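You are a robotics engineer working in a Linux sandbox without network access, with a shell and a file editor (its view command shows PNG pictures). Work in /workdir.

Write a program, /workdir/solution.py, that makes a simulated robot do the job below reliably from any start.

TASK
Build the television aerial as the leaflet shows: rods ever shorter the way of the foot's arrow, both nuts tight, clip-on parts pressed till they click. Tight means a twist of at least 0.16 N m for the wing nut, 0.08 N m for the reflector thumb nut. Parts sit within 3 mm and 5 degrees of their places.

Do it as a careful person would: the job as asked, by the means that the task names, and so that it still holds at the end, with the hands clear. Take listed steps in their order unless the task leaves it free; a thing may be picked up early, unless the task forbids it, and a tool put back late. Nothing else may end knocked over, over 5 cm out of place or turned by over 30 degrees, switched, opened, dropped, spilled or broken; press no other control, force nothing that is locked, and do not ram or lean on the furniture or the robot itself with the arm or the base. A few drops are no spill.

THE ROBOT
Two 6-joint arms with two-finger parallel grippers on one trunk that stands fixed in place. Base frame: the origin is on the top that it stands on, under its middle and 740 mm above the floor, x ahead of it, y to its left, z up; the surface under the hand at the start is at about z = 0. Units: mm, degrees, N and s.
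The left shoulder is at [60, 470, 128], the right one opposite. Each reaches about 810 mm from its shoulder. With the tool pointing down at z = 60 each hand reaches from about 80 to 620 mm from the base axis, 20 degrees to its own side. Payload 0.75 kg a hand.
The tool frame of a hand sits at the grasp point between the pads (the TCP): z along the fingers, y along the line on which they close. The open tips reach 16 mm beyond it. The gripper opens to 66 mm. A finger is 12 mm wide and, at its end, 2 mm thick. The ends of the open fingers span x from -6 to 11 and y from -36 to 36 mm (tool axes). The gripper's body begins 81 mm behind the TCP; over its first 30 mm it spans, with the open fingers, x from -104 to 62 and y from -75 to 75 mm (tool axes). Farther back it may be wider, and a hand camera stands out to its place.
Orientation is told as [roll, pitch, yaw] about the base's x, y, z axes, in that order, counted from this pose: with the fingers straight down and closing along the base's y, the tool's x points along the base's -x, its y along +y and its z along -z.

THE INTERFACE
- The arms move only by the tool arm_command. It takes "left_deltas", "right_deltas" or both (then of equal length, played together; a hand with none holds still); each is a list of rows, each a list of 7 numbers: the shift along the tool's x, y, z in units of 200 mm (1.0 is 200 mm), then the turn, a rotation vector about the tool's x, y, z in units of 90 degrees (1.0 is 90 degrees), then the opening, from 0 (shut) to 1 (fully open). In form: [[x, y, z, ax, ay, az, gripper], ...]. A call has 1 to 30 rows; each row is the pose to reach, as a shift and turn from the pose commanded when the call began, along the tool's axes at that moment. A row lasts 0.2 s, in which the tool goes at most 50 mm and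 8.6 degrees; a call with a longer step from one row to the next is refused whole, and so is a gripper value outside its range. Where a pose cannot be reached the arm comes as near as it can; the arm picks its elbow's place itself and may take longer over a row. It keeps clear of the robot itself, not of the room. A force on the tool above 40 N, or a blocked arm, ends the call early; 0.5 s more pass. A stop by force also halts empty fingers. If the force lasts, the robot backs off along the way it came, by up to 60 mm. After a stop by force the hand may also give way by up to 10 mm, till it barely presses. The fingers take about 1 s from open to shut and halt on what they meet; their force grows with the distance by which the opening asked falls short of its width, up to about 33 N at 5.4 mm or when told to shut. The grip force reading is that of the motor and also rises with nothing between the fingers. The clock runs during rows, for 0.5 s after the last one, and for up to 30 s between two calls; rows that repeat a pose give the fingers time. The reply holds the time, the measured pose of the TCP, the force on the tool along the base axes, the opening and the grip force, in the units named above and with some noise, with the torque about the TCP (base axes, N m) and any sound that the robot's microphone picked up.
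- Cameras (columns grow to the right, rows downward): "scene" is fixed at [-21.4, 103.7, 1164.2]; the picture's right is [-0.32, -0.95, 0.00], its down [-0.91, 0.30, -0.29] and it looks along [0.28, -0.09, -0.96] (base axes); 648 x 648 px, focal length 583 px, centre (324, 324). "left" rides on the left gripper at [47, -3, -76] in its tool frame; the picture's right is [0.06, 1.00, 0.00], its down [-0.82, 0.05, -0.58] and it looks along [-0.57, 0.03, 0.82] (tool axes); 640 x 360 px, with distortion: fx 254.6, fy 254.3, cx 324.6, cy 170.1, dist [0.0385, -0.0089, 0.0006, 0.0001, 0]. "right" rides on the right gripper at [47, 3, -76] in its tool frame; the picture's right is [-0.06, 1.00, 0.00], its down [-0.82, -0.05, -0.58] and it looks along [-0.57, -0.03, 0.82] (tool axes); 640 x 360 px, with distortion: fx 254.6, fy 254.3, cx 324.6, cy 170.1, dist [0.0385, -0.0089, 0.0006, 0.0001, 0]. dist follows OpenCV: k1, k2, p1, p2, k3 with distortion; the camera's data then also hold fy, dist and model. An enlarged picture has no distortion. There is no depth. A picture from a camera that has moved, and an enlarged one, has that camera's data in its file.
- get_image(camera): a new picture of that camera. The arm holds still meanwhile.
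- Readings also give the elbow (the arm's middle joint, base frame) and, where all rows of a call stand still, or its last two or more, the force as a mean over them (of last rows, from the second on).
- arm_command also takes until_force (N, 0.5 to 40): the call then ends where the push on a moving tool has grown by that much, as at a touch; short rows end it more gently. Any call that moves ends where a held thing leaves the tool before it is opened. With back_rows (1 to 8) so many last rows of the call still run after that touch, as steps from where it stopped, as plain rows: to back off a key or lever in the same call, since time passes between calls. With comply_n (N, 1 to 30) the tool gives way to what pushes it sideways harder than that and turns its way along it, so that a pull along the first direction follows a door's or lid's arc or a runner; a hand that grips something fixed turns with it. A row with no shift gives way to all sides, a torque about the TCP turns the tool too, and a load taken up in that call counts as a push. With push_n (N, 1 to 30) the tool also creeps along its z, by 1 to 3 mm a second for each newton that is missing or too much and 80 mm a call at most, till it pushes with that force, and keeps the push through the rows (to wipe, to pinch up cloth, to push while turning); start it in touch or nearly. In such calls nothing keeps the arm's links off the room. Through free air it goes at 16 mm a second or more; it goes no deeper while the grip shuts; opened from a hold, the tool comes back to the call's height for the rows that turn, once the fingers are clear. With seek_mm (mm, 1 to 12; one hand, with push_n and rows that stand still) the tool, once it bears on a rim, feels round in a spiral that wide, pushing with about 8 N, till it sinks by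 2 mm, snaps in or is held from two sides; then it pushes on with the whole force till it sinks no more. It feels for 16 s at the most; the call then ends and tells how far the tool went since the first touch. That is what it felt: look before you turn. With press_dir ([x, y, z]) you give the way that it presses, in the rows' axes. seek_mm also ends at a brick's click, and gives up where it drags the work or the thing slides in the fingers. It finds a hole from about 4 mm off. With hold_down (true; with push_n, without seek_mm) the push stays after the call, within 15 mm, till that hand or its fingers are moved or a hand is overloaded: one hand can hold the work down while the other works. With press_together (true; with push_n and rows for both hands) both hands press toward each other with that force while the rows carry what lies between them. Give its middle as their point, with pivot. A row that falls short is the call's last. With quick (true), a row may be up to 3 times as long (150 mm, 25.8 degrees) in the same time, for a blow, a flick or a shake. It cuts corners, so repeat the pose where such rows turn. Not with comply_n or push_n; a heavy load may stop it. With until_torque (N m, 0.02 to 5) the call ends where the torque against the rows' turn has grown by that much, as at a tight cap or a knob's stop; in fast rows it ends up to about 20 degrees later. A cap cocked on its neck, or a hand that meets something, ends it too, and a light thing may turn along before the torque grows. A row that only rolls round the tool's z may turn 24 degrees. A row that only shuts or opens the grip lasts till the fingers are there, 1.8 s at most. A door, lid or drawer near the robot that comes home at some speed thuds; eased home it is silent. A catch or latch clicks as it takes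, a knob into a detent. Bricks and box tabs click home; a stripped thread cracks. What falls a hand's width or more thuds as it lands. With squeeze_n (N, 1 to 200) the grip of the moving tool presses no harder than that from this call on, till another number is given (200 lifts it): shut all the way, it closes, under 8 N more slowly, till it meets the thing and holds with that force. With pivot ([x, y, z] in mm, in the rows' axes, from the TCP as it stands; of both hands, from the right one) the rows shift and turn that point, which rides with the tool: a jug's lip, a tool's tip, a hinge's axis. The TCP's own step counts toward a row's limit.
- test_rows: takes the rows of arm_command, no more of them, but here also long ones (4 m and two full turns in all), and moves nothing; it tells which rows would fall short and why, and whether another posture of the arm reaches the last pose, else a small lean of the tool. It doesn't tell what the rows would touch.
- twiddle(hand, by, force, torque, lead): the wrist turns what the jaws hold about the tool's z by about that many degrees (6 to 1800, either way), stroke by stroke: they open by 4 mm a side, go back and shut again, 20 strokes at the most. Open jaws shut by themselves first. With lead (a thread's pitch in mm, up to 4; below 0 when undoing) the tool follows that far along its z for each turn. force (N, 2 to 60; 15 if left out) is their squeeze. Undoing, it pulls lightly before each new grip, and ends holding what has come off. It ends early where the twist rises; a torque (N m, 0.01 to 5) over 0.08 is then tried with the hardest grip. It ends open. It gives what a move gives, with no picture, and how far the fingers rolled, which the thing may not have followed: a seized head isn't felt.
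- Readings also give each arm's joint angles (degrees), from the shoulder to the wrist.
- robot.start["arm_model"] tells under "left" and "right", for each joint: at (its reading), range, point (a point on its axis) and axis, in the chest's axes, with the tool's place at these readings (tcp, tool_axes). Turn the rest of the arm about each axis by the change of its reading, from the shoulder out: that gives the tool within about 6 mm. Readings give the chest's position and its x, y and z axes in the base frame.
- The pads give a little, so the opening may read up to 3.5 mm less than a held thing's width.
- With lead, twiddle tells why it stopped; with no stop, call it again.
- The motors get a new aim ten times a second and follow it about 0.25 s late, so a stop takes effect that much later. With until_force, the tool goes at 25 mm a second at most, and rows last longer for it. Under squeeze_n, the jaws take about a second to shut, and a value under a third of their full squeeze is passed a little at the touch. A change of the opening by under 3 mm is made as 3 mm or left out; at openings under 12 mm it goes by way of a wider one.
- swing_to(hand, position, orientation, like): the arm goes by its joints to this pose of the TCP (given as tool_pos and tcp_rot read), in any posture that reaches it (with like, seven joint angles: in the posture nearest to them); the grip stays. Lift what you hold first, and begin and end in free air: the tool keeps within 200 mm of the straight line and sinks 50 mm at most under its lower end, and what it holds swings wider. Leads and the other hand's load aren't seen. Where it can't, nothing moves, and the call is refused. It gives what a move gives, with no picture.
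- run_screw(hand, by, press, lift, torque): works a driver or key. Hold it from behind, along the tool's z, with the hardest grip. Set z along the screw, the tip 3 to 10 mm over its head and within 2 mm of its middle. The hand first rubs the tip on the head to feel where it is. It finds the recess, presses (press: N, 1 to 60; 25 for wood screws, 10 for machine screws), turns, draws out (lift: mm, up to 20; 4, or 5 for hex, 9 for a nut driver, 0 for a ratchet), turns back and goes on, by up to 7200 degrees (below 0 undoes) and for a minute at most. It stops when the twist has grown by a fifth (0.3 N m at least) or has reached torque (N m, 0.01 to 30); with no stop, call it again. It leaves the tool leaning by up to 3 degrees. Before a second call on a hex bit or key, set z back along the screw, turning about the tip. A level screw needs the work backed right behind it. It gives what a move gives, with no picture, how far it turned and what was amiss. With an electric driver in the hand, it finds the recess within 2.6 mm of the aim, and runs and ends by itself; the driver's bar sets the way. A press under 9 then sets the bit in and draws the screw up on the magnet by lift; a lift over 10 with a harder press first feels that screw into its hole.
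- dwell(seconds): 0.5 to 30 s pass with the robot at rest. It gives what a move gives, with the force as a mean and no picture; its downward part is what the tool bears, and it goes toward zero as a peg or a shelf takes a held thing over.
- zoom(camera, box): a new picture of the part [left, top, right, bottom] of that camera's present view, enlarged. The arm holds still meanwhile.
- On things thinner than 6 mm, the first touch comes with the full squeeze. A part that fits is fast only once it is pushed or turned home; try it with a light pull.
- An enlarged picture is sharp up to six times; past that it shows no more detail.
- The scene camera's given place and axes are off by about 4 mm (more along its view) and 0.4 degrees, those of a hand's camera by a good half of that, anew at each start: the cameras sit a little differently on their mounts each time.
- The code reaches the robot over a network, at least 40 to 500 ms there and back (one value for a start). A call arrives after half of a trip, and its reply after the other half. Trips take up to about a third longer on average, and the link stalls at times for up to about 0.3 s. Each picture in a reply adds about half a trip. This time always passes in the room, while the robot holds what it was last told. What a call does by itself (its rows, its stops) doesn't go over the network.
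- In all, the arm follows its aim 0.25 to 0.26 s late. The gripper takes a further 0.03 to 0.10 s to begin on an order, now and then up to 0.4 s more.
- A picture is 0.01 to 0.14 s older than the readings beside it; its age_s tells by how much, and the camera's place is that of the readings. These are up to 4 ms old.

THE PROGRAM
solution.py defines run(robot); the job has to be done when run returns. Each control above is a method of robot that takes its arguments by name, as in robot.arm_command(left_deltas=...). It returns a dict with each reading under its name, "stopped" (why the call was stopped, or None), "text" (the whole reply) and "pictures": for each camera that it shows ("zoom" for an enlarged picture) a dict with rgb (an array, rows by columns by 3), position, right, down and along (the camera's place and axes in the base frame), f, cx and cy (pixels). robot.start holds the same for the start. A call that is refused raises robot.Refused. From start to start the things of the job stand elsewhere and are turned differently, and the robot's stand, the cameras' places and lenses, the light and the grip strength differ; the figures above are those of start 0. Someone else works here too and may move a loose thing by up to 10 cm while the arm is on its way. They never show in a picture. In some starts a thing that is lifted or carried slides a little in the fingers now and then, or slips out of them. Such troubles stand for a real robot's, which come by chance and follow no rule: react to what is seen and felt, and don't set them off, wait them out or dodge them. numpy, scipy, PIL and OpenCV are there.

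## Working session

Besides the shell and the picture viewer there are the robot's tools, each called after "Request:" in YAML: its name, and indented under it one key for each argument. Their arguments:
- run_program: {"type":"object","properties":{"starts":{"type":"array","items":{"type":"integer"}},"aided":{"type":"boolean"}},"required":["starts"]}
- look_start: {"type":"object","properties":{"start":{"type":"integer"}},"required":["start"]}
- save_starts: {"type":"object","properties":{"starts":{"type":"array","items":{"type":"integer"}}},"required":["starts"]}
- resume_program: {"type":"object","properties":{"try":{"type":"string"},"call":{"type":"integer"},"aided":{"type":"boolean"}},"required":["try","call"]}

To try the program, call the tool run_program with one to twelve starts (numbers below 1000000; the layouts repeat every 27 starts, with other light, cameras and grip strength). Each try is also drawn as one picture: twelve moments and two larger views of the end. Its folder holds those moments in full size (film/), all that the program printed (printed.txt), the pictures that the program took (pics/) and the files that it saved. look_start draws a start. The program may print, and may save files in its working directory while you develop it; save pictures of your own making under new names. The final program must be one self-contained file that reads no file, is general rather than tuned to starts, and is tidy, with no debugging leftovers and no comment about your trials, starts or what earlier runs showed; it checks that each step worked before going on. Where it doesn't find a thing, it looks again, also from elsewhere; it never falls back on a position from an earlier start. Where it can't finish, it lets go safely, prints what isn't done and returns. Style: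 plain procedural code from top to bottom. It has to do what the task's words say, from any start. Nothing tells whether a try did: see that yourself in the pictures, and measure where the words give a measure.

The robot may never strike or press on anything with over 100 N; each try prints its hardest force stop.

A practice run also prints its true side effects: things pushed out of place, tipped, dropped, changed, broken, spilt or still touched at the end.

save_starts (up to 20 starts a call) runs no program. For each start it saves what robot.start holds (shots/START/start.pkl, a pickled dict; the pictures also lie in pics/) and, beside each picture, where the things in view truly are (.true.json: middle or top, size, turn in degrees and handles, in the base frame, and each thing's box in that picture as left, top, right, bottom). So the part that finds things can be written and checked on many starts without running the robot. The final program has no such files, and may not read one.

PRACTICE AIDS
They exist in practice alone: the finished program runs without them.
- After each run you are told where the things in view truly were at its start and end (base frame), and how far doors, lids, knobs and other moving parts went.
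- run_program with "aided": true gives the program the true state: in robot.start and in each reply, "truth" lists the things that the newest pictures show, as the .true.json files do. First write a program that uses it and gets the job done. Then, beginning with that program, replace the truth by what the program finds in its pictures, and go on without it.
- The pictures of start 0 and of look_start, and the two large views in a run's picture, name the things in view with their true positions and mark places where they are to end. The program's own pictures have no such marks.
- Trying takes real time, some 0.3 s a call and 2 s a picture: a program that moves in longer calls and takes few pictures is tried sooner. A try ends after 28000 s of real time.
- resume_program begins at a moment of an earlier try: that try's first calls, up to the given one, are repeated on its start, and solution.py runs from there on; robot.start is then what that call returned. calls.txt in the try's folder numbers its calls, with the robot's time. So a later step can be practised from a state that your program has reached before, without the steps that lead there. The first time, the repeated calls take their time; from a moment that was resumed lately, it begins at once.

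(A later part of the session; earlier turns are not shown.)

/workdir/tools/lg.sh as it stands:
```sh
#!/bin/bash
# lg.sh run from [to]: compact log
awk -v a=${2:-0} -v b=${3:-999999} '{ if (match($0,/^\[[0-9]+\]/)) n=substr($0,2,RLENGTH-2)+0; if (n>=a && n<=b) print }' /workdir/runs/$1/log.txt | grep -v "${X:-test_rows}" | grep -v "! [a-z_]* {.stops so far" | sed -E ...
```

Request:
run_program:
  starts: [37,28,29,34,35,39,41,45,46,98,59,63]

```text
start 37: the program ran to its end; ended at 2317 s after 1304 calls; force stops 0; side effects: none; picture: runs/046_start37/film.png
truly, at the start (base frame, mm): aerial boom middle [137.0, -128.0, 17.0], turned -77.0 degrees; boom clamp middle [231.0, -434.0, 6.0], turned -174.0 degrees; reflector grid middle [315.0, 464.0, 58.0], turned -78.0 degrees; balun board middle [271.0, 244.0, 24.0], turned -167.0 degrees; aerial mast middle [174.0, 341.0, 18.0], turned -33.0 degrees; wing nut middle [251.0, -342.0, 15.0], turned -180.0 degrees; red aerial rod middle [385.0, -330.0, 21.0], turned -90.0 degrees; orange aerial rod middle [385.0, -225.0, 21.0], turned -90.0 degrees; yellow aerial rod middle [385.0, -400.0, 21.0], turned -90.0 degrees; green aerial rod middle [385.0, -295.0, 21.0], turned -90.0 degrees; blue aerial rod middle [385.0, -365.0, 21.0], turned -90.0 degrees; white aerial rod middle [385.0, -260.0, 21.0], turned -90.0 degrees; reflector thumb nut middle [232.0, -376.0, 15.0], turned -155.0 degrees; dipole loop middle [360.0, 350.0, 26.0], turned -90.0 degrees; grey dipole lid middle [335.0, 272.0, 13.0], turned -75.0 degrees; red dust cap middle [456.0, 256.0, 17.0], turned -143.0 degrees
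truly, at the end (base frame, mm): aerial boom middle [365.0, 30.0, 130.0], turned -90.0 degrees; boom clamp middle [365.0, 29.0, 131.0], turned 90.0 degrees; reflector grid middle [366.0, 214.0, 171.0], turned -90.0 degrees; aerial mast middle [365.0, 30.0, 83.0], turned 90.0 degrees; wing nut middle [365.0, 30.0, 145.0], turned -64.0 degrees; red aerial rod middle [365.0, 85.0, 134.0], turned 90.0 degrees; orange aerial rod middle [365.0, -14.0, 134.0], turned 90.0 degrees; yellow aerial rod middle [365.0, -54.0, 134.0], turned 90.0 degrees; green aerial rod middle [365.0, -94.0, 134.0], turned 90.0 degrees; blue aerial rod middle [364.0, -133.0, 134.0], turned 90.0 degrees; white aerial rod middle [364.0, -171.0, 134.0], turned 89.0 degrees; reflector thumb nut middle [366.0, 200.0, 143.0], turned 125.0 degrees; dipole loop middle [365.0, 150.0, 139.0], turned 90.0 degrees; grey dipole lid middle [365.0, 150.0, 155.0], turned 90.0 degrees; red dust cap middle [365.0, 150.0, 169.0], turned 40.0 degrees; white lead plug middle [246.0, -493.0, 13.0], turned 0.0 degrees
The aerial is built.
calls 1304 cpu 240

start 28: the program ran to its end; ended at 2196 s after 1280 calls; force stops 0; side effects: none; picture: runs/046_start28/film.png
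truly, at the start (base frame, mm): aerial boom middle [205.0, 20.0, 20.0], turned -90.0 degrees; boom clamp middle [113.0, -293.0, 6.0], turned -138.0 degrees; reflector grid middle [388.0, 418.0, 58.0], turned -86.0 degrees; balun board middle [400.0, 285.0, 24.0], turned -90.0 degrees; aerial mast middle [168.0, 307.0, 18.0], turned 142.0 degrees; wing nut middle [213.0, -397.0, 15.0], turned 169.0 degrees; red aerial rod middle [385.0, -330.0, 21.0], turned -90.0 degrees; orange aerial rod middle [385.0, -225.0, 21.0], turned -90.0 degrees; yellow aerial rod middle [385.0, -400.0, 21.0], turned -90.0 degrees; green aerial rod middle [385.0, -295.0, 21.0], turned -90.0 degrees; blue aerial rod middle [385.0, -365.0, 21.0], turned -90.0 degrees; white aerial rod middle [385.0, -260.0, 21.0], turned -90.0 degrees; reflector thumb nut middle [273.0, -269.0, 15.0], turned 37.0 degrees; dipole loop middle [360.0, 350.0, 26.0], turned -90.0 degrees; grey dipole lid middle [315.0, 285.0, 13.0], turned -90.0 degrees; aerial foot middle [365.0, 30.0, 28.0], turned -90.0 degrees
truly, at the end (base frame, mm): aerial boom middle [365.0, 31.0, 130.0], turned -90.0 degrees; boom clamp middle [365.0, 31.0, 131.0], turned 91.0 degrees; reflector grid middle [365.0, 216.0, 171.0], turned -90.0 degrees; balun board middle [365.0, 150.0, 156.0], turned 90.0 degrees; aerial mast middle [365.0, 30.0, 83.0], turned 90.0 degrees; wing nut middle [365.0, 30.0, 145.0], turned 110.0 degrees; red aerial rod middle [365.0, 86.0, 134.0], turned 90.0 degrees; orange aerial rod middle [365.0, -13.0, 134.0], turned 90.0 degrees; yellow aerial rod middle [365.0, -53.0, 134.0], turned 90.0 degrees; green aerial rod middle [365.0, -93.0, 134.0], turned 90.0 degrees; blue aerial rod middle [365.0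, -132.0, 134.0], turned 90.0 degrees; white aerial rod middle [366.0, -170.0, 134.0], turned 90.0 degrees; reflector thumb nut middle [364.0, 201.0, 143.0], turned 106.0 degrees; dipole loop middle [365.0, 151.0, 139.0], turned 90.0 degrees; grey dipole lid middle [365.0, 151.0, 155.0], turned -90.0 degrees; red dust cap middle [365.0, 151.0, 169.0], turned 20.0 degrees
The aerial is built.
calls 1280 cpu 285

start 29: the program ran to its end; ended at 2840 s after 1425 calls; force stops 0; side effects: none; picture: runs/046_start29/film.png
truly, at the start (base frame, mm): aerial boom middle [151.0, -44.0, 8.0], turned 91.0 degrees; boom clamp middle [94.0, -282.0, 6.0], turned -83.0 degrees; reflector grid middle [360.0, 425.0, 58.0], turned -90.0 degrees; balun board middle [448.0, 264.0, 24.0], turned -107.0 degrees; aerial mast middle [146.0, 306.0, 16.0], turned -72.0 degrees; wing nut middle [261.0, -278.0, 15.0], turned 120.0 degrees; red aerial rod middle [224.0, -334.0, 15.0], turned -5.0 degrees; orange aerial rod middle [385.0, -225.0, 21.0], turned -90.0 degrees; yellow aerial rod middle [385.0, -400.0, 21.0], turned -90.0 degrees; green aerial rod middle [385.0, -295.0, 21.0], turned -90.0 degrees; blue aerial rod middle [385.0, -365.0, 21.0], turned -90.0 degrees; white aerial rod middle [385.0, -260.0, 21.0], turned -90.0 degrees; reflector thumb nut middle [157.0, -326.0, 7.0], turned -94.0 degrees; dipole loop middle [360.0, 350.0, 26.0], turned -90.0 degrees; grey dipole lid middle [315.0, 285.0, 13.0], turned -90.0 degrees; red dust cap middle [265.0, 255.0, 17.0], turned -2.0 degrees
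truly, at the end (base frame, mm): aerial boom middle [365.0, 30.0, 130.0], turned -91.0 degrees; boom clamp middle [365.0, 30.0, 131.0], turned 89.0 degrees; reflector grid middle [368.0, 214.0, 171.0], turned -92.0 degrees; balun board middle [367.0, 150.0, 156.0], turned 89.0 degrees; aerial mast middle [365.0, 30.0, 83.0], turned 89.0 degrees; wing nut middle [365.0, 30.0, 145.0], turned 108.0 degrees; red aerial rod middle [366.0, 85.0, 134.0], turned 89.0 degrees; orange aerial rod middle [364.0, -14.0, 134.0], turned 89.0 degrees; yellow aerial rod middle [363.0, -54.0, 134.0], turned 89.0 degrees; green aerial rod middle [363.0, -94.0, 134.0], turned 89.0 degrees; blue aerial rod middle [362.0, -133.0, 134.0], turned 89.0 degrees; white aerial rod middle [361.0, -171.0, 134.0], turned 88.0 degrees; reflector thumb nut middle [368.0, 200.0, 143.0], turned 31.0 degrees; dipole loop middle [367.0, 150.0, 139.0], turned 89.0 degrees; grey dipole lid middle [367.0, 150.0, 155.0], turned 89.0 degrees; red dust cap middle [367.0, 150.0, 169.0], turned 119.0 degrees
[166] boom: the left arm was stopped: stopped in row 27 (left hand): the held thing left the tool; the commanded pose is now the measured one
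[236] clamp: the clamp does not lie as it did
The aerial is built.
calls 1425 cpu 339

start 34: the program ran to its end; ended at 2477 s after 1377 calls; force stops 0; side effects: none; picture: runs/046_start34/film.png
truly, at the start (base frame, mm): aerial boom middle [233.0, -122.0, 20.0], turned 95.0 degrees; boom clamp middle [135.0, -308.0, 6.0], turned -51.0 degrees; reflector grid middle [360.0, 325.0, 58.0], turned -90.0 degrees; balun board middle [415.0, 175.0, 24.0], turned 105.0 degrees; aerial mast middle [202.0, 292.0, 19.0], turned -101.0 degrees; wing nut middle [249.0, -374.0, 15.0], turned 38.0 degrees; red aerial rod middle [356.0, -427.0, 15.0], turned -5.0 degrees; orange aerial rod middle [385.0, -325.0, 21.0], turned -90.0 degrees; yellow aerial rod middle [385.0, -500.0, 21.0], turned -90.0 degrees; green aerial rod middle [385.0, -395.0, 21.0], turned -90.0 degrees; blue aerial rod middle [385.0, -465.0, 21.0], turned -90.0 degrees; white aerial rod middle [385.0, -360.0, 21.0], turned -90.0 degrees; reflector thumb nut middle [194.0, -372.0, 15.0], turned -76.0 degrees; dipole loop middle [387.0, 245.0, 26.0], turned -82.0 degrees; grey dipole lid middle [328.0, 160.0, 13.0], turned 8.0 degrees; aerial foot middle [365.0, -70.0, 28.0], turned -90.0 degrees
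truly, at the end (base frame, mm): aerial boom middle [366.0, -71.0, 130.0], turned -91.0 degrees; boom clamp middle [366.0, -71.0, 131.0], turned -91.0 degrees; reflector grid middle [370.0, 114.0, 171.0], turned -91.0 degrees; balun board middle [369.0, 49.0, 156.0], turned 89.0 degrees; aerial mast middle [366.0, -71.0, 83.0], turned 89.0 degrees; wing nut middle [366.0, -71.0, 145.0], turned -32.0 degrees; red aerial rod middle [367.0, -16.0, 134.0], turned 89.0 degrees; orange aerial rod middle [365.0, -115.0, 134.0], turned 88.0 degrees; yellow aerial rod middle [364.0, -155.0, 134.0], turned 89.0 degrees; green aerial rod middle [364.0, -195.0, 134.0], turned 89.0 degrees; blue aerial rod middle [363.0, -234.0, 134.0], turned 89.0 degrees; white aerial rod middle [362.0, -272.0, 134.0], turned 89.0 degrees; reflector thumb nut middle [370.0, 99.0, 143.0], turned -82.0 degrees; dipole loop middle [369.0, 49.0, 139.0], turned 89.0 degrees; grey dipole lid middle [369.0, 49.0, 155.0], turned 89.0 degrees; red dust cap middle [369.0, 49.0, 169.0], turned 19.0 degrees
The aerial is built.
calls 1377 cpu 256

start 35: the program ran to its end; ended at 2769 s after 1415 calls; force stops 0; side effects: none; picture: runs/046_start35/film.png
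truly, at the start (base frame, mm): aerial boom middle [242.0, 92.0, 20.0], turned 88.0 degrees; boom clamp middle [229.0, -194.0, 14.0], turned -153.0 degrees; reflector grid middle [317.0, 434.0, 58.0], turned 101.0 degrees; balun board middle [370.0, 278.0, 24.0], turned -170.0 degrees; aerial mast middle [151.0, 304.0, 16.0], turned 22.0 degrees; wing nut middle [237.0, -303.0, 15.0], turned -63.0 degrees; red aerial rod middle [385.0, -330.0, 21.0], turned -90.0 degrees; orange aerial rod middle [385.0, -225.0, 21.0], turned -90.0 degrees; yellow aerial rod middle [353.0, -405.0, 15.0], turned -106.0 degrees; green aerial rod middle [385.0, -295.0, 21.0], turned -90.0 degrees; blue aerial rod middle [163.0, -257.0, 13.0], turned -173.0 degrees; white aerial rod middle [385.0, -260.0, 21.0], turned -90.0 degrees; reflector thumb nut middle [198.0, -460.0, 7.0], turned 179.0 degrees; dipole loop middle [360.0, 350.0, 26.0], turned -90.0 degrees; grey dipole lid middle [315.0, 285.0, 13.0], turned -90.0 degrees; red dust cap middle [449.0, 280.0, 17.0], turned 124.0 degrees
truly, at the end (base frame, mm): aerial boom middle [365.0, 30.0, 130.0], turned -90.0 degrees; boom clamp middle [365.0, 30.0, 131.0], turned -90.0 degrees; reflector grid middle [365.0, 214.0, 171.0], turned -90.0 degrees; balun board middle [365.0, 149.0, 156.0], turned 90.0 degrees; aerial mast middle [365.0, 30.0, 83.0], turned 90.0 degrees; wing nut middle [365.0, 30.0, 145.0], turned -92.0 degrees; red aerial rod middle [365.0, 85.0, 134.0], turned 90.0 degrees; orange aerial rod middle [365.0, -14.0, 134.0], turned 90.0 degrees; yellow aerial rod middle [366.0, -54.0, 134.0], turned 90.0 degrees; green aerial rod middle [366.0, -94.0, 134.0], turned 90.0 degrees; blue aerial rod middle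 [366.0, -133.0, 134.0], turned 90.0 degrees; white aerial rod middle [366.0, -171.0, 134.0], turned 90.0 degrees; reflector thumb nut middle [365.0, 200.0, 143.0], turned 109.0 degrees; dipole loop middle [365.0, 150.0, 139.0], turned 90.0 degrees; grey dipole lid middle [365.0, 150.0, 155.0], turned 90.0 degrees; red dust cap middle [365.0, 150.0, 169.0], turned -125.0 degrees
[239] wing nut: the wing nut does not lie as it did
The aerial is built.
calls 1415 cpu 278

start 39: the program ran to its end; ended at 2295 s after 1280 calls; force stops 0; side effects: none; picture: runs/046_start39/film.png
truly, at the start (base frame, mm): aerial boom middle [205.0, 20.0, 20.0], turned -90.0 degrees; boom clamp middle [246.0, -429.0, 11.0], turned 58.0 degrees; reflector grid middle [360.0, 425.0, 58.0], turned -90.0 degrees; balun board middle [412.0, 265.0, 24.0], turned -68.0 degrees; aerial mast middle [121.0, 264.0, 14.0], turned -73.0 degrees; wing nut middle [259.0, -257.0, 15.0], turned -115.0 degrees; red aerial rod middle [385.0, -330.0, 21.0], turned -90.0 degrees; orange aerial rod middle [385.0, -225.0, 21.0], turned -90.0 degrees; yellow aerial rod middle [385.0, -400.0, 21.0], turned -90.0 degrees; green aerial rod middle [385.0, -295.0, 21.0], turned -90.0 degrees; blue aerial rod middle [385.0, -365.0, 21.0], turned -90.0 degrees; white aerial rod middle [385.0, -260.0, 21.0], turned -90.0 degrees; reflector thumb nut middle [181.0, -333.0, 15.0], turned 126.0 degrees; dipole loop middle [360.0, 350.0, 26.0], turned -90.0 degrees; grey dipole lid middle [334.0, 259.0, 13.0], turned -176.0 degrees; red dust cap middle [526.0, 329.0, 7.0], turned 86.0 degrees
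truly, at the end (base frame, mm): aerial boom middle [366.0, 30.0, 130.0], turned -90.0 degrees; boom clamp middle [365.0, 30.0, 131.0], turned -90.0 degrees; reflector grid middle [365.0, 215.0, 171.0], turned -90.0 degrees; balun board middle [365.0, 150.0, 156.0], turned 90.0 degrees; aerial mast middle [365.0, 30.0, 83.0], turned 90.0 degrees; wing nut middle [365.0, 30.0, 145.0], turned -79.0 degrees; red aerial rod middle [365.0, 85.0, 134.0], turned 90.0 degrees; orange aerial rod middle [366.0, -14.0, 134.0], turned 91.0 degrees; yellow aerial rod middle [366.0, -54.0, 134.0], turned 90.0 degrees; green aerial rod middle [366.0, -94.0, 134.0], turned 91.0 degrees; blue aerial rod middle [366.0, -133.0, 134.0], turned 90.0 degrees; white aerial rod middle [367.0, -171.0, 134.0], turned 90.0 degrees; reflector thumb nut middle [365.0, 200.0, 143.0], turned -162.0 degrees; dipole loop middle [365.0, 150.0, 139.0], turned -90.0 degrees; grey dipole lid middle [365.0, 150.0, 155.0], turned -90.0 degrees; red dust cap middle [365.0, 150.0, 169.0], turned 38.0 degrees
The aerial is built.
calls 1280 cpu 244

start 41: the program ran to its end; ended at 2447 s after 1314 calls; force stops 0; side effects: none; picture: runs/046_start41/film.png
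truly, at the start (base frame, mm): aerial boom middle [205.0, -80.0, 20.0], turned -90.0 degrees; boom clamp middle [220.0, -527.0, 11.0], turned 89.0 degrees; reflector grid middle [403.0, 315.0, 58.0], turned -87.0 degrees; balun board middle [519.0, 187.0, 21.0], turned 136.0 degrees; aerial mast middle [149.0, 237.0, 16.0], turned 52.0 degrees; wing nut middle [266.0, -479.0, 15.0], turned -16.0 degrees; red aerial rod middle [385.0, -430.0, 21.0], turned -90.0 degrees; orange aerial rod middle [385.0, -325.0, 21.0], turned -90.0 degrees; yellow aerial rod middle [385.0, -500.0, 21.0], turned -90.0 degrees; green aerial rod middle [385.0, -395.0, 21.0], turned -90.0 degrees; blue aerial rod middle [385.0, -465.0, 21.0], turned -90.0 degrees; white aerial rod middle [385.0, -360.0, 21.0], turned -90.0 degrees; reflector thumb nut middle [187.0, -424.0, 15.0], turned -106.0 degrees; dipole loop middle [360.0, 250.0, 26.0], turned -90.0 degrees; grey dipole lid middle [326.0, 167.0, 13.0], turned -54.0 degrees; red dust cap middle [415.0, 152.0, 17.0], turned 142.0 degrees
truly, at the end (base frame, mm): aerial boom middle [365.0, -69.0, 130.0], turned -90.0 degrees; boom clamp middle [365.0, -69.0, 131.0], turned -90.0 degrees; reflector grid middle [365.0, 115.0, 171.0], turned -90.0 degrees; balun board middle [365.0, 50.0, 156.0], turned 90.0 degrees; aerial mast middle [365.0, -70.0, 83.0], turned 90.0 degrees; wing nut middle [365.0, -70.0, 145.0], turned 84.0 degrees; red aerial rod middle [365.0, -14.0, 134.0], turned -90.0 degrees; orange aerial rod middle [365.0, -113.0, 134.0], turned 90.0 degrees; yellow aerial rod middle [366.0, -153.0, 134.0], turned 90.0 degrees; green aerial rod middle [366.0, -193.0, 134.0], turned 90.0 degrees; blue aerial rod middle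 [366.0, -232.0, 134.0], turned 90.0 degrees; white aerial rod middle [366.0, -270.0, 134.0], turned 90.0 degrees; reflector thumb nut middle [364.0, 101.0, 143.0], turned -33.0 degrees; dipole loop middle [365.0, 51.0, 139.0], turned 90.0 degrees; grey dipole lid middle [365.0, 51.0, 155.0], turned 90.0 degrees; red dust cap middle [365.0, 51.0, 169.0], turned -113.0 degrees
The aerial is built.
calls 1314 cpu 260

start 45: the program ran to its end; ended at 2363 s after 1309 calls; force stops 0; side effects: none; picture: runs/046_start45/film.png
truly, at the start (base frame, mm): aerial boom middle [228.0, -92.0, 20.0], turned 105.0 degrees; boom clamp middle [250.0, -340.0, 14.0], turned -59.0 degrees; reflector grid middle [360.0, 325.0, 58.0], turned -90.0 degrees; balun board middle [383.0, 194.0, 24.0], turned -84.0 degrees; aerial mast middle [139.0, 184.0, 14.0], turned 3.0 degrees; wing nut middle [171.0, -373.0, 15.0], turned -176.0 degrees; red aerial rod middle [385.0, -430.0, 21.0], turned -90.0 degrees; orange aerial rod middle [385.0, -325.0, 21.0], turned -90.0 degrees; yellow aerial rod middle [385.0, -500.0, 21.0], turned -90.0 degrees; green aerial rod middle [385.0, -395.0, 21.0], turned -90.0 degrees; blue aerial rod middle [385.0, -465.0, 21.0], turned -90.0 degrees; white aerial rod middle [410.0, -356.0, 15.0], turned -2.0 degrees; reflector thumb nut middle [224.0, -519.0, 15.0], turned 179.0 degrees; dipole loop middle [360.0, 250.0, 26.0], turned -90.0 degrees; grey dipole lid middle [309.0, 165.0, 13.0], turned -32.0 degrees; red dust cap middle [435.0, 205.0, 17.0], turned -135.0 degrees
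truly, at the end (base frame, mm): aerial boom middle [365.0, -70.0, 130.0], turned -90.0 degrees; boom clamp middle [365.0, -69.0, 131.0], turned 90.0 degrees; reflector grid middle [364.0, 114.0, 171.0], turned -90.0 degrees; balun board middle [364.0, 50.0, 156.0], turned -90.0 degrees; aerial mast middle [365.0, -70.0, 83.0], turned 90.0 degrees; wing nut middle [365.0, -70.0, 144.0], turned -172.0 degrees; red aerial rod middle [365.0, -15.0, 134.0], turned 90.0 degrees; orange aerial rod middle [365.0, -114.0, 134.0], turned -90.0 degrees; yellow aerial rod middle [365.0, -154.0, 134.0], turned 90.0 degrees; green aerial rod middle [365.0, -194.0, 134.0], turned 90.0 degrees; blue aerial rod middle [365.0, -233.0, 134.0], turned 90.0 degrees; white aerial rod middle [366.0, -271.0, 134.0], turned 90.0 degrees; reflector thumb nut middle [364.0, 100.0, 143.0], turned -8.0 degrees; dipole loop middle [364.0, 50.0, 139.0], turned -90.0 degrees; grey dipole lid middle [364.0, 50.0, 155.0], turned 90.0 degrees; red dust cap middle [364.0, 50.0, 169.0], turned -111.0 degrees
[838] lid: the lid does not lie as it did
The aerial is built.
calls 1309 cpu 249

start 46: the program ran to its end; ended at 2456 s after 1346 calls; force stops 0; side effects: none; picture: runs/046_start46/film.png
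truly, at the start (base frame, mm): aerial boom middle [205.0, 20.0, 20.0], turned -90.0 degrees; boom clamp middle [128.0, -186.0, 6.0], turned -44.0 degrees; reflector grid middle [453.0, 443.0, 58.0], turned 91.0 degrees; balun board middle [436.0, 251.0, 24.0], turned 133.0 degrees; aerial mast middle [151.0, 288.0, 16.0], turned -126.0 degrees; wing nut middle [225.0, -250.0, 15.0], turned -92.0 degrees; red aerial rod middle [385.0, -330.0, 21.0], turned -90.0 degrees; orange aerial rod middle [385.0, -225.0, 21.0], turned -90.0 degrees; yellow aerial rod middle [385.0, -400.0, 21.0], turned -90.0 degrees; green aerial rod middle [61.0, -302.0, 7.0], turned -66.0 degrees; blue aerial rod middle [385.0, -365.0, 21.0], turned -90.0 degrees; white aerial rod middle [385.0, -260.0, 21.0], turned -90.0 degrees; reflector thumb nut middle [247.0, -409.0, 15.0], turned -87.0 degrees; dipole loop middle [360.0, 350.0, 26.0], turned -90.0 degrees; grey dipole lid middle [315.0, 285.0, 13.0], turned -90.0 degrees; red dust cap middle [488.0, 285.0, 17.0], turned 66.0 degrees
truly, at the end (base frame, mm): aerial boom middle [365.0, 30.0, 130.0], turned -90.0 degrees; boom clamp middle [366.0, 31.0, 131.0], turned 90.0 degrees; reflector grid middle [366.0, 214.0, 171.0], turned -90.0 degrees; balun board middle [366.0, 150.0, 156.0], turned -90.0 degrees; aerial mast middle [365.0, 30.0, 83.0], turned 90.0 degrees; wing nut middle [365.0, 30.0, 145.0], turned 105.0 degrees; red aerial rod middle [366.0, 85.0, 134.0], turned 90.0 degrees; orange aerial rod middle [365.0, -14.0, 134.0], turned 89.0 degrees; yellow aerial rod middle [365.0, -54.0, 134.0], turned 90.0 degrees; green aerial rod middle [365.0, -94.0, 134.0], turned 90.0 degrees; blue aerial rod middle [365.0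, -133.0, 134.0], turned 90.0 degrees; white aerial rod middle [364.0, -171.0, 134.0], turned 89.0 degrees; reflector thumb nut middle [366.0, 200.0, 143.0], turned -171.0 degrees; dipole loop middle [366.0, 150.0, 139.0], turned 90.0 degrees; grey dipole lid middle [366.0, 150.0, 155.0], turned 90.0 degrees; red dust cap middle [366.0, 150.0, 169.0], turned -63.0 degrees
[89] mast: the mast does not lie as it did
The aerial is built.
calls 1346 cpu 298

start 98: the program ran to its end; ended at 3213 s after 1478 calls; force stops 0; side effects: none; picture: runs/046_start98/film.png
truly, at the start (base frame, mm): aerial boom middle [205.0, 20.0, 20.0], turned -90.0 degrees; boom clamp middle [91.0, -182.0, 6.0], turned -123.0 degrees; reflector grid middle [405.0, 448.0, 58.0], turned 100.0 degrees; balun board middle [428.0, 291.0, 24.0], turned -37.0 degrees; aerial mast middle [177.0, 280.0, 18.0], turned -134.0 degrees; wing nut middle [180.0, -365.0, 15.0], turned -53.0 degrees; red aerial rod middle [385.0, -330.0, 21.0], turned -90.0 degrees; orange aerial rod middle [385.0, -225.0, 21.0], turned -90.0 degrees; yellow aerial rod middle [385.0, -400.0, 21.0], turned -90.0 degrees; green aerial rod middle [385.0, -295.0, 21.0], turned -90.0 degrees; blue aerial rod middle [385.0, -365.0, 21.0], turned -90.0 degrees; white aerial rod middle [385.0, -260.0, 21.0], turned -90.0 degrees; reflector thumb nut middle [217.0, -246.0, 15.0], turned 59.0 degrees; dipole loop middle [360.0, 350.0, 26.0], turned -90.0 degrees; grey dipole lid middle [315.0, 285.0, 13.0], turned -90.0 degrees; red dust cap middle [478.0, 274.0, 17.0], turned -76.0 degrees
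truly, at the end (base frame, mm): aerial boom middle [365.0, 31.0, 130.0], turned -89.0 degrees; boom clamp middle [365.0, 31.0, 131.0], turned 92.0 degrees; reflector grid middle [363.0, 215.0, 171.0], turned -89.0 degrees; balun board middle [364.0, 151.0, 156.0], turned 91.0 degrees; aerial mast middle [365.0, 30.0, 83.0], turned 90.0 degrees; wing nut middle [365.0, 30.0, 145.0], turned 127.0 degrees; red aerial rod middle [364.0, 86.0, 134.0], turned 91.0 degrees; orange aerial rod middle [366.0, -13.0, 134.0], turned 90.0 degrees; yellow aerial rod middle [366.0, -53.0, 134.0], turned 91.0 degrees; green aerial rod middle [367.0, -93.0, 134.0], turned 91.0 degrees; blue aerial rod middle [367.0, -132.0, 134.0], turned 91.0 degrees; white aerial rod middle [368.0, -170.0, 134.0], turned 90.0 degrees; reflector thumb nut middle [363.0, 201.0, 143.0], turned 9.0 degrees; dipole loop middle [364.0, 151.0, 139.0], turned 91.0 degrees; grey dipole lid middle [364.0, 151.0, 155.0], turned 91.0 degrees; red dust cap middle [364.0, 151.0, 169.0], turned 160.0 degrees
[222] clamp: the clamp is not to be found
[378] wing nut: the right arm was stopped: stopped in row 14 (right hand): the held thing left the tool; the commanded pose is now the measured one
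[547] wing nut: the wing nut is not tight
The aerial is built.
calls 1478 cpu 405

start 59: the program ran to its end; ended at 2621 s after 1526 calls; force stops 0; side effects: none; picture: runs/046_start59/film.png
truly, at the start (base frame, mm): aerial boom middle [205.0, -80.0, 20.0], turned -90.0 degrees; boom clamp middle [81.0, -340.0, 6.0], turned 118.0 degrees; reflector grid middle [360.0, 325.0, 58.0], turned -90.0 degrees; balun board middle [408.0, 170.0, 24.0], turned -133.0 degrees; aerial mast middle [194.0, 261.0, 19.0], turned -31.0 degrees; wing nut middle [237.0, -383.0, 15.0], turned -171.0 degrees; red aerial rod middle [385.0, -430.0, 21.0], turned -90.0 degrees; orange aerial rod middle [424.0, -325.0, 15.0], turned -6.0 degrees; yellow aerial rod middle [491.0, -527.0, 12.0], turned -87.0 degrees; green aerial rod middle [385.0, -395.0, 21.0], turned -90.0 degrees; blue aerial rod middle [385.0, -465.0, 21.0], turned -90.0 degrees; white aerial rod middle [385.0, -360.0, 21.0], turned -90.0 degrees; dipole loop middle [360.0, 250.0, 26.0], turned -90.0 degrees; grey dipole lid middle [315.0, 185.0, 13.0], turned -90.0 degrees; red dust cap middle [486.0, 181.0, 17.0], turned -77.0 degrees; yellow cloth middle [320.0, 534.0, 20.0], its own corners [[227.0, 604.0, 1.0], [262.0, 502.0, 1.0], [382.0, 439.0, 1.0], [313.0, 620.0, 18.0]], 22% lying open
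truly, at the end (base frame, mm): aerial boom middle [359.0, -67.0, 130.0], turned -87.0 degrees; boom clamp middle [360.0, -66.0, 131.0], turned -87.0 degrees; reflector grid middle [350.0, 118.0, 171.0], turned -87.0 degrees; balun board middle [353.0, 54.0, 156.0], turned -87.0 degrees; aerial mast middle [359.0, -67.0, 83.0], turned 93.0 degrees; wing nut middle [359.0, -67.0, 145.0], turned -168.0 degrees; red aerial rod middle [385.0, -430.0, 21.0], turned -90.0 degrees; orange aerial rod middle [424.0, -325.0, 15.0], turned -6.0 degrees; yellow aerial rod middle [491.0, -527.0, 12.0], turned -87.0 degrees; green aerial rod middle [385.0, -395.0, 21.0], turned -90.0 degrees; blue aerial rod middle [385.0, -465.0, 21.0], turned -90.0 degrees; white aerial rod middle [385.0, -360.0, 21.0], turned -90.0 degrees; reflector thumb nut middle [351.0, 103.0, 143.0], turned 171.0 degrees; dipole loop middle [353.0, 53.0, 139.0], turned -87.0 degrees; grey dipole lid middle [315.0, 185.0, 13.0], turned -90.0 degrees; red dust cap middle [486.0, 181.0, 17.0], turned -77.0 degrees
[726] reflector: the reflector does not lie as it did
[890] thumb nut: the thumb nut is not tight
[967] thumb nut: the thumb nut is not tight
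[1088] thumb nut: the thumb nut is not tight
[1177] thumb nut: the thumb nut is not tight
[1279] dipole: the dipole and its place are not to be made out
[1486] lid: the lid does not lie as it did
[1507] lid: the lid does not lie as it did
[1526] lid: the lid does not lie as it did
given up after balun
calls 1526 cpu 352

start 63: the program ran to its end; ended at 2641 s after 1456 calls; force stops 0; side effects: none; picture: runs/046_start63/film.png
truly, at the start (base frame, mm): aerial boom middle [205.0, -80.0, 20.0], turned -90.0 degrees; boom clamp middle [193.0, -529.0, 9.0], turned -35.0 degrees; reflector grid middle [360.0, 325.0, 58.0], turned -90.0 degrees; balun board middle [523.0, 182.0, 21.0], turned -139.0 degrees; aerial mast middle [205.0, 271.0, 19.0], turned -65.0 degrees; wing nut middle [256.0, -374.0, 15.0], turned 146.0 degrees; red aerial rod middle [385.0, -430.0, 21.0], turned -90.0 degrees; orange aerial rod middle [385.0, -325.0, 21.0], turned -90.0 degrees; yellow aerial rod middle [429.0, -536.0, 13.0], turned -97.0 degrees; green aerial rod middle [385.0, -395.0, 21.0], turned -90.0 degrees; blue aerial rod middle [385.0, -465.0, 21.0], turned -90.0 degrees; white aerial rod middle [385.0, -360.0, 21.0], turned -90.0 degrees; reflector thumb nut middle [508.0, -378.0, 15.0], turned -70.0 degrees; dipole loop middle [360.0, 250.0, 26.0], turned -90.0 degrees; grey dipole lid middle [315.0, 185.0, 13.0], turned -90.0 degrees; aerial foot middle [365.0, -70.0, 28.0], turned -90.0 degrees
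truly, at the end (base frame, mm): aerial boom middle [365.0, -71.0, 130.0], turned -89.0 degrees; boom clamp middle [365.0, -71.0, 131.0], turned 90.0 degrees; reflector grid middle [363.0, 114.0, 171.0], turned -90.0 degrees; balun board middle [364.0, 49.0, 156.0], turned -89.0 degrees; aerial mast middle [365.0, -70.0, 83.0], turned 90.0 degrees; wing nut middle [365.0, -70.0, 145.0], turned -65.0 degrees; red aerial rod middle [364.0, -16.0, 134.0], turned 90.0 degrees; orange aerial rod middle [365.0, -114.0, 134.0], turned -89.0 degrees; yellow aerial rod middle [366.0, -154.0, 134.0], turned -90.0 degrees; green aerial rod middle [366.0, -194.0, 134.0], turned 91.0 degrees; blue aerial rod middle [367.0, -233.0, 134.0], turned 91.0 degrees; white aerial rod middle [367.0, -271.0, 134.0], turned 90.0 degrees; reflector thumb nut middle [363.0, 99.0, 143.0], turned 153.0 degrees; dipole loop middle [364.0, 49.0, 139.0], turned 91.0 degrees; grey dipole lid middle [364.0, 50.0, 155.0], turned -89.0 degrees; red dust cap middle [364.0, 50.0, 169.0], turned -54.0 degrees
[230] clamp: the clamp is not in the fingers
The aerial is built.
calls 1456 cpu 308
```

```bash
cd /workdir; W=200 tools/lg.sh 046_start59 770 1180 | grep -v "settle\|recognise" | cut -c1-200
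```

```text
[772] observe Q0.71 left d[-0.52 -0.98 0.23]/0.3 right d[ 0.44 -2.4 0.71]/0.6 foot:0.74x908 clamp:0.91x31 boom:0.72x1365 mast:0.73x328 reflector:0.91x1628 
[772] grip [0.31 0.07 1.11] [0.4 0.22 0.26] width 10.9
[772] offset reflector [-0.34 0.12 -0.04] [ 0.84 -0.12 0.1 ]
[772] > let_go left 24
[778] observe Q0.72 left d[ 0.06 -0.55 -0.28]/0.8 right d[-0.79 0.15 -0.35]/0.6 foot:0.78x919 clamp:0.87x194 boom:0.71x1233 mast:0.64x225 wing nut:0.78x192 reflector:0.92x1699 moved [-0.08 -0.27 -0.35
[778] observe Q0.72 left d[-0.32 0.04 0.03]/0.1 right d[-0.29 0.06 -0.05]/0.0 foot:0.76x922 clamp:0.85x201 boom:0.72x1226 mast:0.74x224 wing nut:0.78x192 reflector:0.93x1703 moved [-0.26 0.02 -0.05]/0
[778] SEAT reflector False [-0.28 -0.02 -0.16] [-0.05 -0.1 0.4 ] 0.93
[778] checkpoint reflector
[778] > do_step thumb nut 0
[778] > inspect thumb nut
[783] observe Q0.95 right d[-0.87 -0.67 -2.08]/0.3 thumb nut:0.95x320 moved [0.91 2.44 0.36]/2.1
[783] observe Q0.95 right d[ 0.14 0.05 -0.26]/0.1 thumb nut:0.95x328 moved [-0.03 0.39 0.35]/0.7
[783] < inspect True
[784] > plan thumb nut True
[787] < plan leg(right w16.1/28 at [ 177. -363. 8.] lean 30 up 1.0 out 40 q15 -> right w16.1/28 at [367. 102. 135.] lean 30 up 1.0 out 1 q22 last True)
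[787] > pick_up thumb nut right w16.1/28 at [ 177. -363. 8.] lean 30 up 1.0 out 40 q15
[791] observe Q0.94 right d[ 0.17 -1.81 -1.28]/0.3 thumb nut:0.94x328 moved [ 1.19 -0.98 0.25]/2.7
[798] observe Q0.94 right d[-0.02 0.44 -0.69]/0.1 thumb nut:0.94x206 
[798] grip [-1. -0.18 1.77] [ 0.73 -0.28 -0.56] width 14.8
[806] > lower_into_place right -120 4.85
[810] observe Q0.75 19/42/28/75 left d[-1.47 -4.4 4.7 ]/1.3 right d[-0.28 -2.54 0.38]/0.2 foot:0.67x1000 clamp:0.83x112 boom:0.82x795 mast:0.65x430 reflector:0.90x1605 thumb nut:0.92x244 
[810] grip [-1.07 -0.16 2.03] [ 0.52 -0.02 -0.67] width 14.8
[812] offset thumb nut [ 0.04 -0.06 3.98] [-0.49 0.05 -0.21]
[816] observe Q0.75 left d[-0.88 -0.66 -0.58]/0.1 right d[-0.41 -0.11 -0.21]/0.3 foot:0.66x901 clamp:0.86x63 boom:0.85x652 mast:0.77x295 reflector:0.88x1329 thumb nut:0.88x372 
[816] grip [-1.01 -0.23 1.99] [ 0.89 0.49 -0.26] width 14.8
[816] offset thumb nut [-0.08 -0.03 4.13] [-0.12 0.25 -0.68]
[816] offset thumb nut [-0.08 -0.03 4.13] [-0.12 0.25 -0.68]
[816] > let_go right 28.1
[822] observe Q0.75 left d[-0.78 -0.48 -0.44]/0.7 right d[-2.29 -0.21 -0.1 ]/0.9 foot:0.66x799 clamp:0.82x233 boom:0.66x1085 mast:0.80x290 wing nut:0.88x65 reflector:0.88x1708 thumb nut:0.86x670 moved
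[822] observe Q0.75 left d[-0.14 -0.03 -0.27]/0.2 right d[ 0.94 -0.24 -0.51]/0.4 foot:0.66x802 clamp:0.79x233 boom:0.67x1087 mast:0.81x293 wing nut:0.84x71 reflector:0.89x1703 thumb nut:0.85x672 moved
[822] SEAT thumb nut False [-0.01 -0.14 4.2 ] [-0.19 -0.31 0. ] 0.85
[822] > turn_nut thumb nut 2314.8 80 80 12 inf
[822] > reach_part thumb nut 80
[826] > explored_route left [ 44.49 -21.97 120.48 11.41 43.62 -22.01] [ 56.82 39.57 40.14 -10.98 109.31 9.73] 100
[826] < explored_route [4]
[836] observe Q0.85 48/85 left d[ 0.22 -6.01 1.04]/0.7 right d[ 1.46 -2.11 1.55]/0.7 foot:0.80x470 boom:0.79x795 mast:1.00x74 reflector:0.84x1657 thumb nut:0.90x684 
[837] < reach_part left
[881] twist -0.01 -0.04 -0.05 -0.04 -0.03 -0.08 -0.03 -0.08 pad [366. 104.6 142.8]
[881] > let_go left 23
[882] < turn_nut 0
[886] observe Q0.77 left d[-0.03 1.16 -0.48]/0.4 right d[-1.02 0.72 -0.35]/0.1 foot:0.89x380 boom:0.77x798 mast:1.00x67 reflector:0.85x1850 thumb nut:0.81x622 moved [-6.46 1.85 -0.6 ]/2.8
[886] observe Q0.75 left d[ 0.43 0.01 -0.03]/0.0 right d[ 0.43 0.01 -0.02]/0.1 foot:0.88x379 boom:0.77x798 mast:1.00x67 reflector:0.85x1850 thumb nut:0.80x624 moved [ 0.42 -0.03 -0.14]/1.3
[886] SEAT thumb nut False [-0.18 -0.05 3.11] [-0.14 0.01 -0. ] 0.80
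[890] observe Q0.77 left d[-0.6 0.48 0.27]/0.1 right d[-0.52 0.82 -0.04]/0.1 foot:0.87x398 boom:0.82x815 mast:1.00x70 reflector:0.81x1889 thumb nut:0.82x636 moved [-0.6 0.64 0.04]/1.8
[890] observe Q0.76 left d[ 0.45 -0.71 0. ]/0.1 right d[ 0.33 -0.84 0.02]/0.1 foot:0.86x398 boom:0.82x814 mast:1.00x70 reflector:0.81x1891 thumb nut:0.81x636 moved [ 0.48 -0.68 0.02]/0.5
[890] SEAT thumb nut False [-0.14 -0.02 3.12] [-0.07 0.07 -0. ] 0.81
[890] < do_step TROUBLE the thumb nut is not tight
[890] FAILED thumb nut the thumb nut is not tight
[890] checkpoint fail2
[890] > do_step thumb nut 1
[890] > take_stock
[890] > explored_route left [ 56.54 44.02 27.66 -11.35 118.62 7.98] [ -8. -42. 122. -0. 95. 0.] 0
[893] > explored_route left [ 56.54 44.02 27.66 -11.35 118.62 7.98] [ -8. -42. 122. -0. 95. 0.] 400
[893] < explored_route [9]
[902] AERIAL moved [4.6 0.6] 0.40
[902] > turn_nut thumb nut 1756.91 80 80 12 inf
[902] > reach_part thumb nut 80
[902] > explored_route left [ -8. -42. 122. -0. 95. 0.] [ 55.91 40.05 39.31 -9.03 110.94 10.02] 100
[902] < explored_route [9]
[913] observe Q0.78 left d[-0. -4.87 3.32]/0.7 right d[ 0.89 -0.01 2.1 ]/0.6 foot:0.71x360 boom:0.80x756 mast:1.00x62 reflector:0.84x1720 thumb nut:0.81x608 
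[914] < reach_part left
[958] twist 0.01 -0.09 0.01 -0.06 -0.00 0.00 -0.00 0.04 pad [359.7 106.2 143.7]
[958] > let_go left 23
[959] < turn_nut 0.01
[963] observe Q0.80 left d[ 0.68 0.32 -1.97]/0.6 right d[-0.72 -1.25 -0.55]/0.5 foot:0.76x288 clamp:1.00x9 boom:0.71x779 mast:1.00x77 reflector:0.85x1865 thumb nut:0.83x636 moved [-5.16 1.13 -1.42]/4.
[963] observe Q0.80 left d[ 0.23 -0.89 0.24]/0.2 right d[ 0.19 -1.06 0.25]/0.2 foot:0.76x288 clamp:1.00x8 boom:0.72x782 mast:1.00x77 reflector:0.85x1865 thumb nut:0.84x628 moved [ 0.38 -0.77 0.3 ]/2.8
[963] SEAT thumb nut False [-0.42 -0.03 1.83] [-0.07 0. -0. ] 0.84
[967] observe Q0.79 left d[-0.73 0.94 -1.14]/0.2 right d[-0.29 1.37 -0.68]/0.3 foot:0.88x391 clamp:1.00x9 boom:0.78x802 mast:1.00x78 reflector:0.83x1825 thumb nut:0.82x644 moved [-0.75 1.01 -1.34]/0.7
[967] observe Q0.79 left d[ 0.76 -0.3 -0.3 ]/0.1 right d[ 0.21 -0.7 -0.22]/0.2 foot:0.89x390 clamp:1.00x9 boom:0.77x803 mast:1.00x78 reflector:0.82x1824 thumb nut:0.81x644 moved [ 0.68 -0.38 -0.16]/0.
[967] SEAT thumb nut False [-0.53 0. 1.87] [-0.08 0.07 -0. ] 0.81
[967] < do_step TROUBLE the thumb nut is not tight
[967] FAILED thumb nut the thumb nut is not tight
[967] checkpoint fail3
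[967] > do_step thumb nut 2
[967] > take_stock
[967] > explored_route left [ 57.25 42.7 30.63 -11.73 117.71 9.98] [ -8. -42. 122. -0. 95. 0.] 0
[970] > explored_route left [ 57.25 42.7 30.63 -11.73 117.71 9.98] [ -8. -42. 122. -0. 95. 0.] 400
[970] < explored_route [8]
[978] AERIAL moved [4.5 0.6] 0.36
[978] > turn_nut thumb nut 1117.54 80 80 12 inf
[978] > reach_part thumb nut 80
[978] > explored_route left [ -8. -42. 122. -0. 95. 0.] [ 56.17 38.64 41.88 -8.57 109.97 11.71] 100
[978] < explored_route [9]
[989] observe Q0.77 left d[ 0.04 -4.56 2.75]/0.7 right d[ 0.1 -0.67 1.59]/0.4 foot:0.69x350 clamp:1.00x19 boom:0.83x751 mast:1.00x92 reflector:0.85x1723 thumb nut:0.82x628 
[994] < reach_part left
[1056] twist 0.01 0.01 0.02 0.02 -0.02 0.03 -0.02 0.02 0.01 -0.01 0.03 pad [354.1 107.5 143.5]
[1056] > let_go left 23
[1057] < turn_nut 0.03
[1061] observe Q0.75 left d[ 0.94 0.14 -0.26]/0.7 right d[ 0.21 -0.61 0.66]/0.5 foot:0.72x293 clamp:1.00x23 boom:0.76x794 mast:0.97x103 reflector:0.84x1893 thumb nut:0.79x644 moved [-3.34 1.47 -0.05]/
[1061] observe Q0.75 left d[ 0.24 -0.41 -0.7 ]/0.2 right d[ 0.4 -0.7 -0.36]/0.1 foot:0.79x288 clamp:1.00x24 boom:0.78x802 mast:0.99x104 reflector:0.84x1894 thumb nut:0.82x626 moved [ 0.31 -0.27 -0.57]
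[1061] SEAT thumb nut False [-0.41 -0.01 0.4 ] [0.04 0.07 0. ] 0.82
[1061] > turn_nut thumb nut 360 32 16 200 0.2
[1061] > reach_part thumb nut 32
[1071] observe Q0.82 left d[-2.96 -1.49 0.5 ]/0.5 right d[-1.58 0.11 -2.88]/0.4 foot:0.82x848 clamp:0.95x35 boom:0.76x702 mast:0.47x20 wing nut:0.69x44 reflector:0.89x1540 thumb nut:0.84x658 
[1077] < reach_part left
[1083] > let_go left 23
[1084] < turn_nut 0
[1088] observe Q0.81 left d[ 0.82 -0.41 -0.71]/0.4 right d[ 2.49 -1.45 0.86]/0.3 foot:0.74x901 boom:0.77x644 wing nut:0.77x33 reflector:0.93x1608 thumb nut:0.83x632 moved [ 0.31 0.2 -0.06]/4.2
[1088] observe Q0.81 left d[0.12 0.06 0.03]/0.0 right d[0.07 0.08 0.05]/0.0 foot:0.74x900 boom:0.77x644 wing nut:0.77x33 reflector:0.94x1608 thumb nut:0.85x628 moved [0.12 0.07 0.03]/1.3
[1088] SEAT thumb nut False [-0.67 -0.02 0.5 ] [ 0.05 -0.05 -0. ] 0.85
[1088] < do_step TROUBLE the thumb nut is not tight
[1088] FAILED thumb nut the thumb nut is not tight
[1088] checkpoint fail4
[1088] > do_step thumb nut 3
[1088] > take_stock
[1098] AERIAL moved [1.9 0.9] 0.39
[1098] > turn_nut thumb nut 360 32 16 200 0.2
[1098] > reach_part thumb nut 32
[1109] observe Q0.78 56/78 left d[ 0.38 -4.96 1.41]/1.0 right d[ 1.47 0.67 -2.58]/0.8 foot:0.73x659 clamp:0.91x125 boom:0.77x837 mast:0.63x197 wing nut:0.73x70 reflector:0.90x1303 thumb nut:0.83x620 
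[1111] < reach_part left
[1158] twist 0.02 0.03 0.07 0.05 0.01 0.04 0.08 0.04 0.03 0.06 0.04 0.08 0.01 0.06 0.07 0.04 0.04 0.05 pad [357.4 107.9 141.5] 14.8
[1171] twist 0.08 0.04 0.05 0.06 0.07 0.09 pad [359.8 108.2 141.2]
[1171] > let_go left 23
[1173] < turn_nut 0.08
[1177] observe Q0.76 left d[-5.5 -1.19 0.13]/0.7 right d[-0.5 -0.16 -0.59]/0.4 foot:0.76x511 clamp:0.91x129 boom:0.72x970 mast:0.76x195 wing nut:0.79x179 reflector:0.84x1574 thumb nut:0.80x628 moved [
[1177] observe Q0.75 left d[-0.13 -0.54 0.71]/0.2 right d[-0.11 -0.79 1.06]/0.3 foot:0.81x508 clamp:0.95x129 boom:0.72x974 mast:0.78x196 wing nut:0.80x180 reflector:0.85x1577 thumb nut:0.78x628 moved 
[1177] SEAT thumb nut False [-0.75 0.06 -0.2 ] [ 0.32 -0.01 -0. ] 0.78
[1177] < do_step TROUBLE the thumb nut is not tight
[1177] FAILED thumb nut the thumb nut is not tight
[1177] checkpoint fail5
[1177] > do_step thumb nut 4
[1177] > take_stock
```

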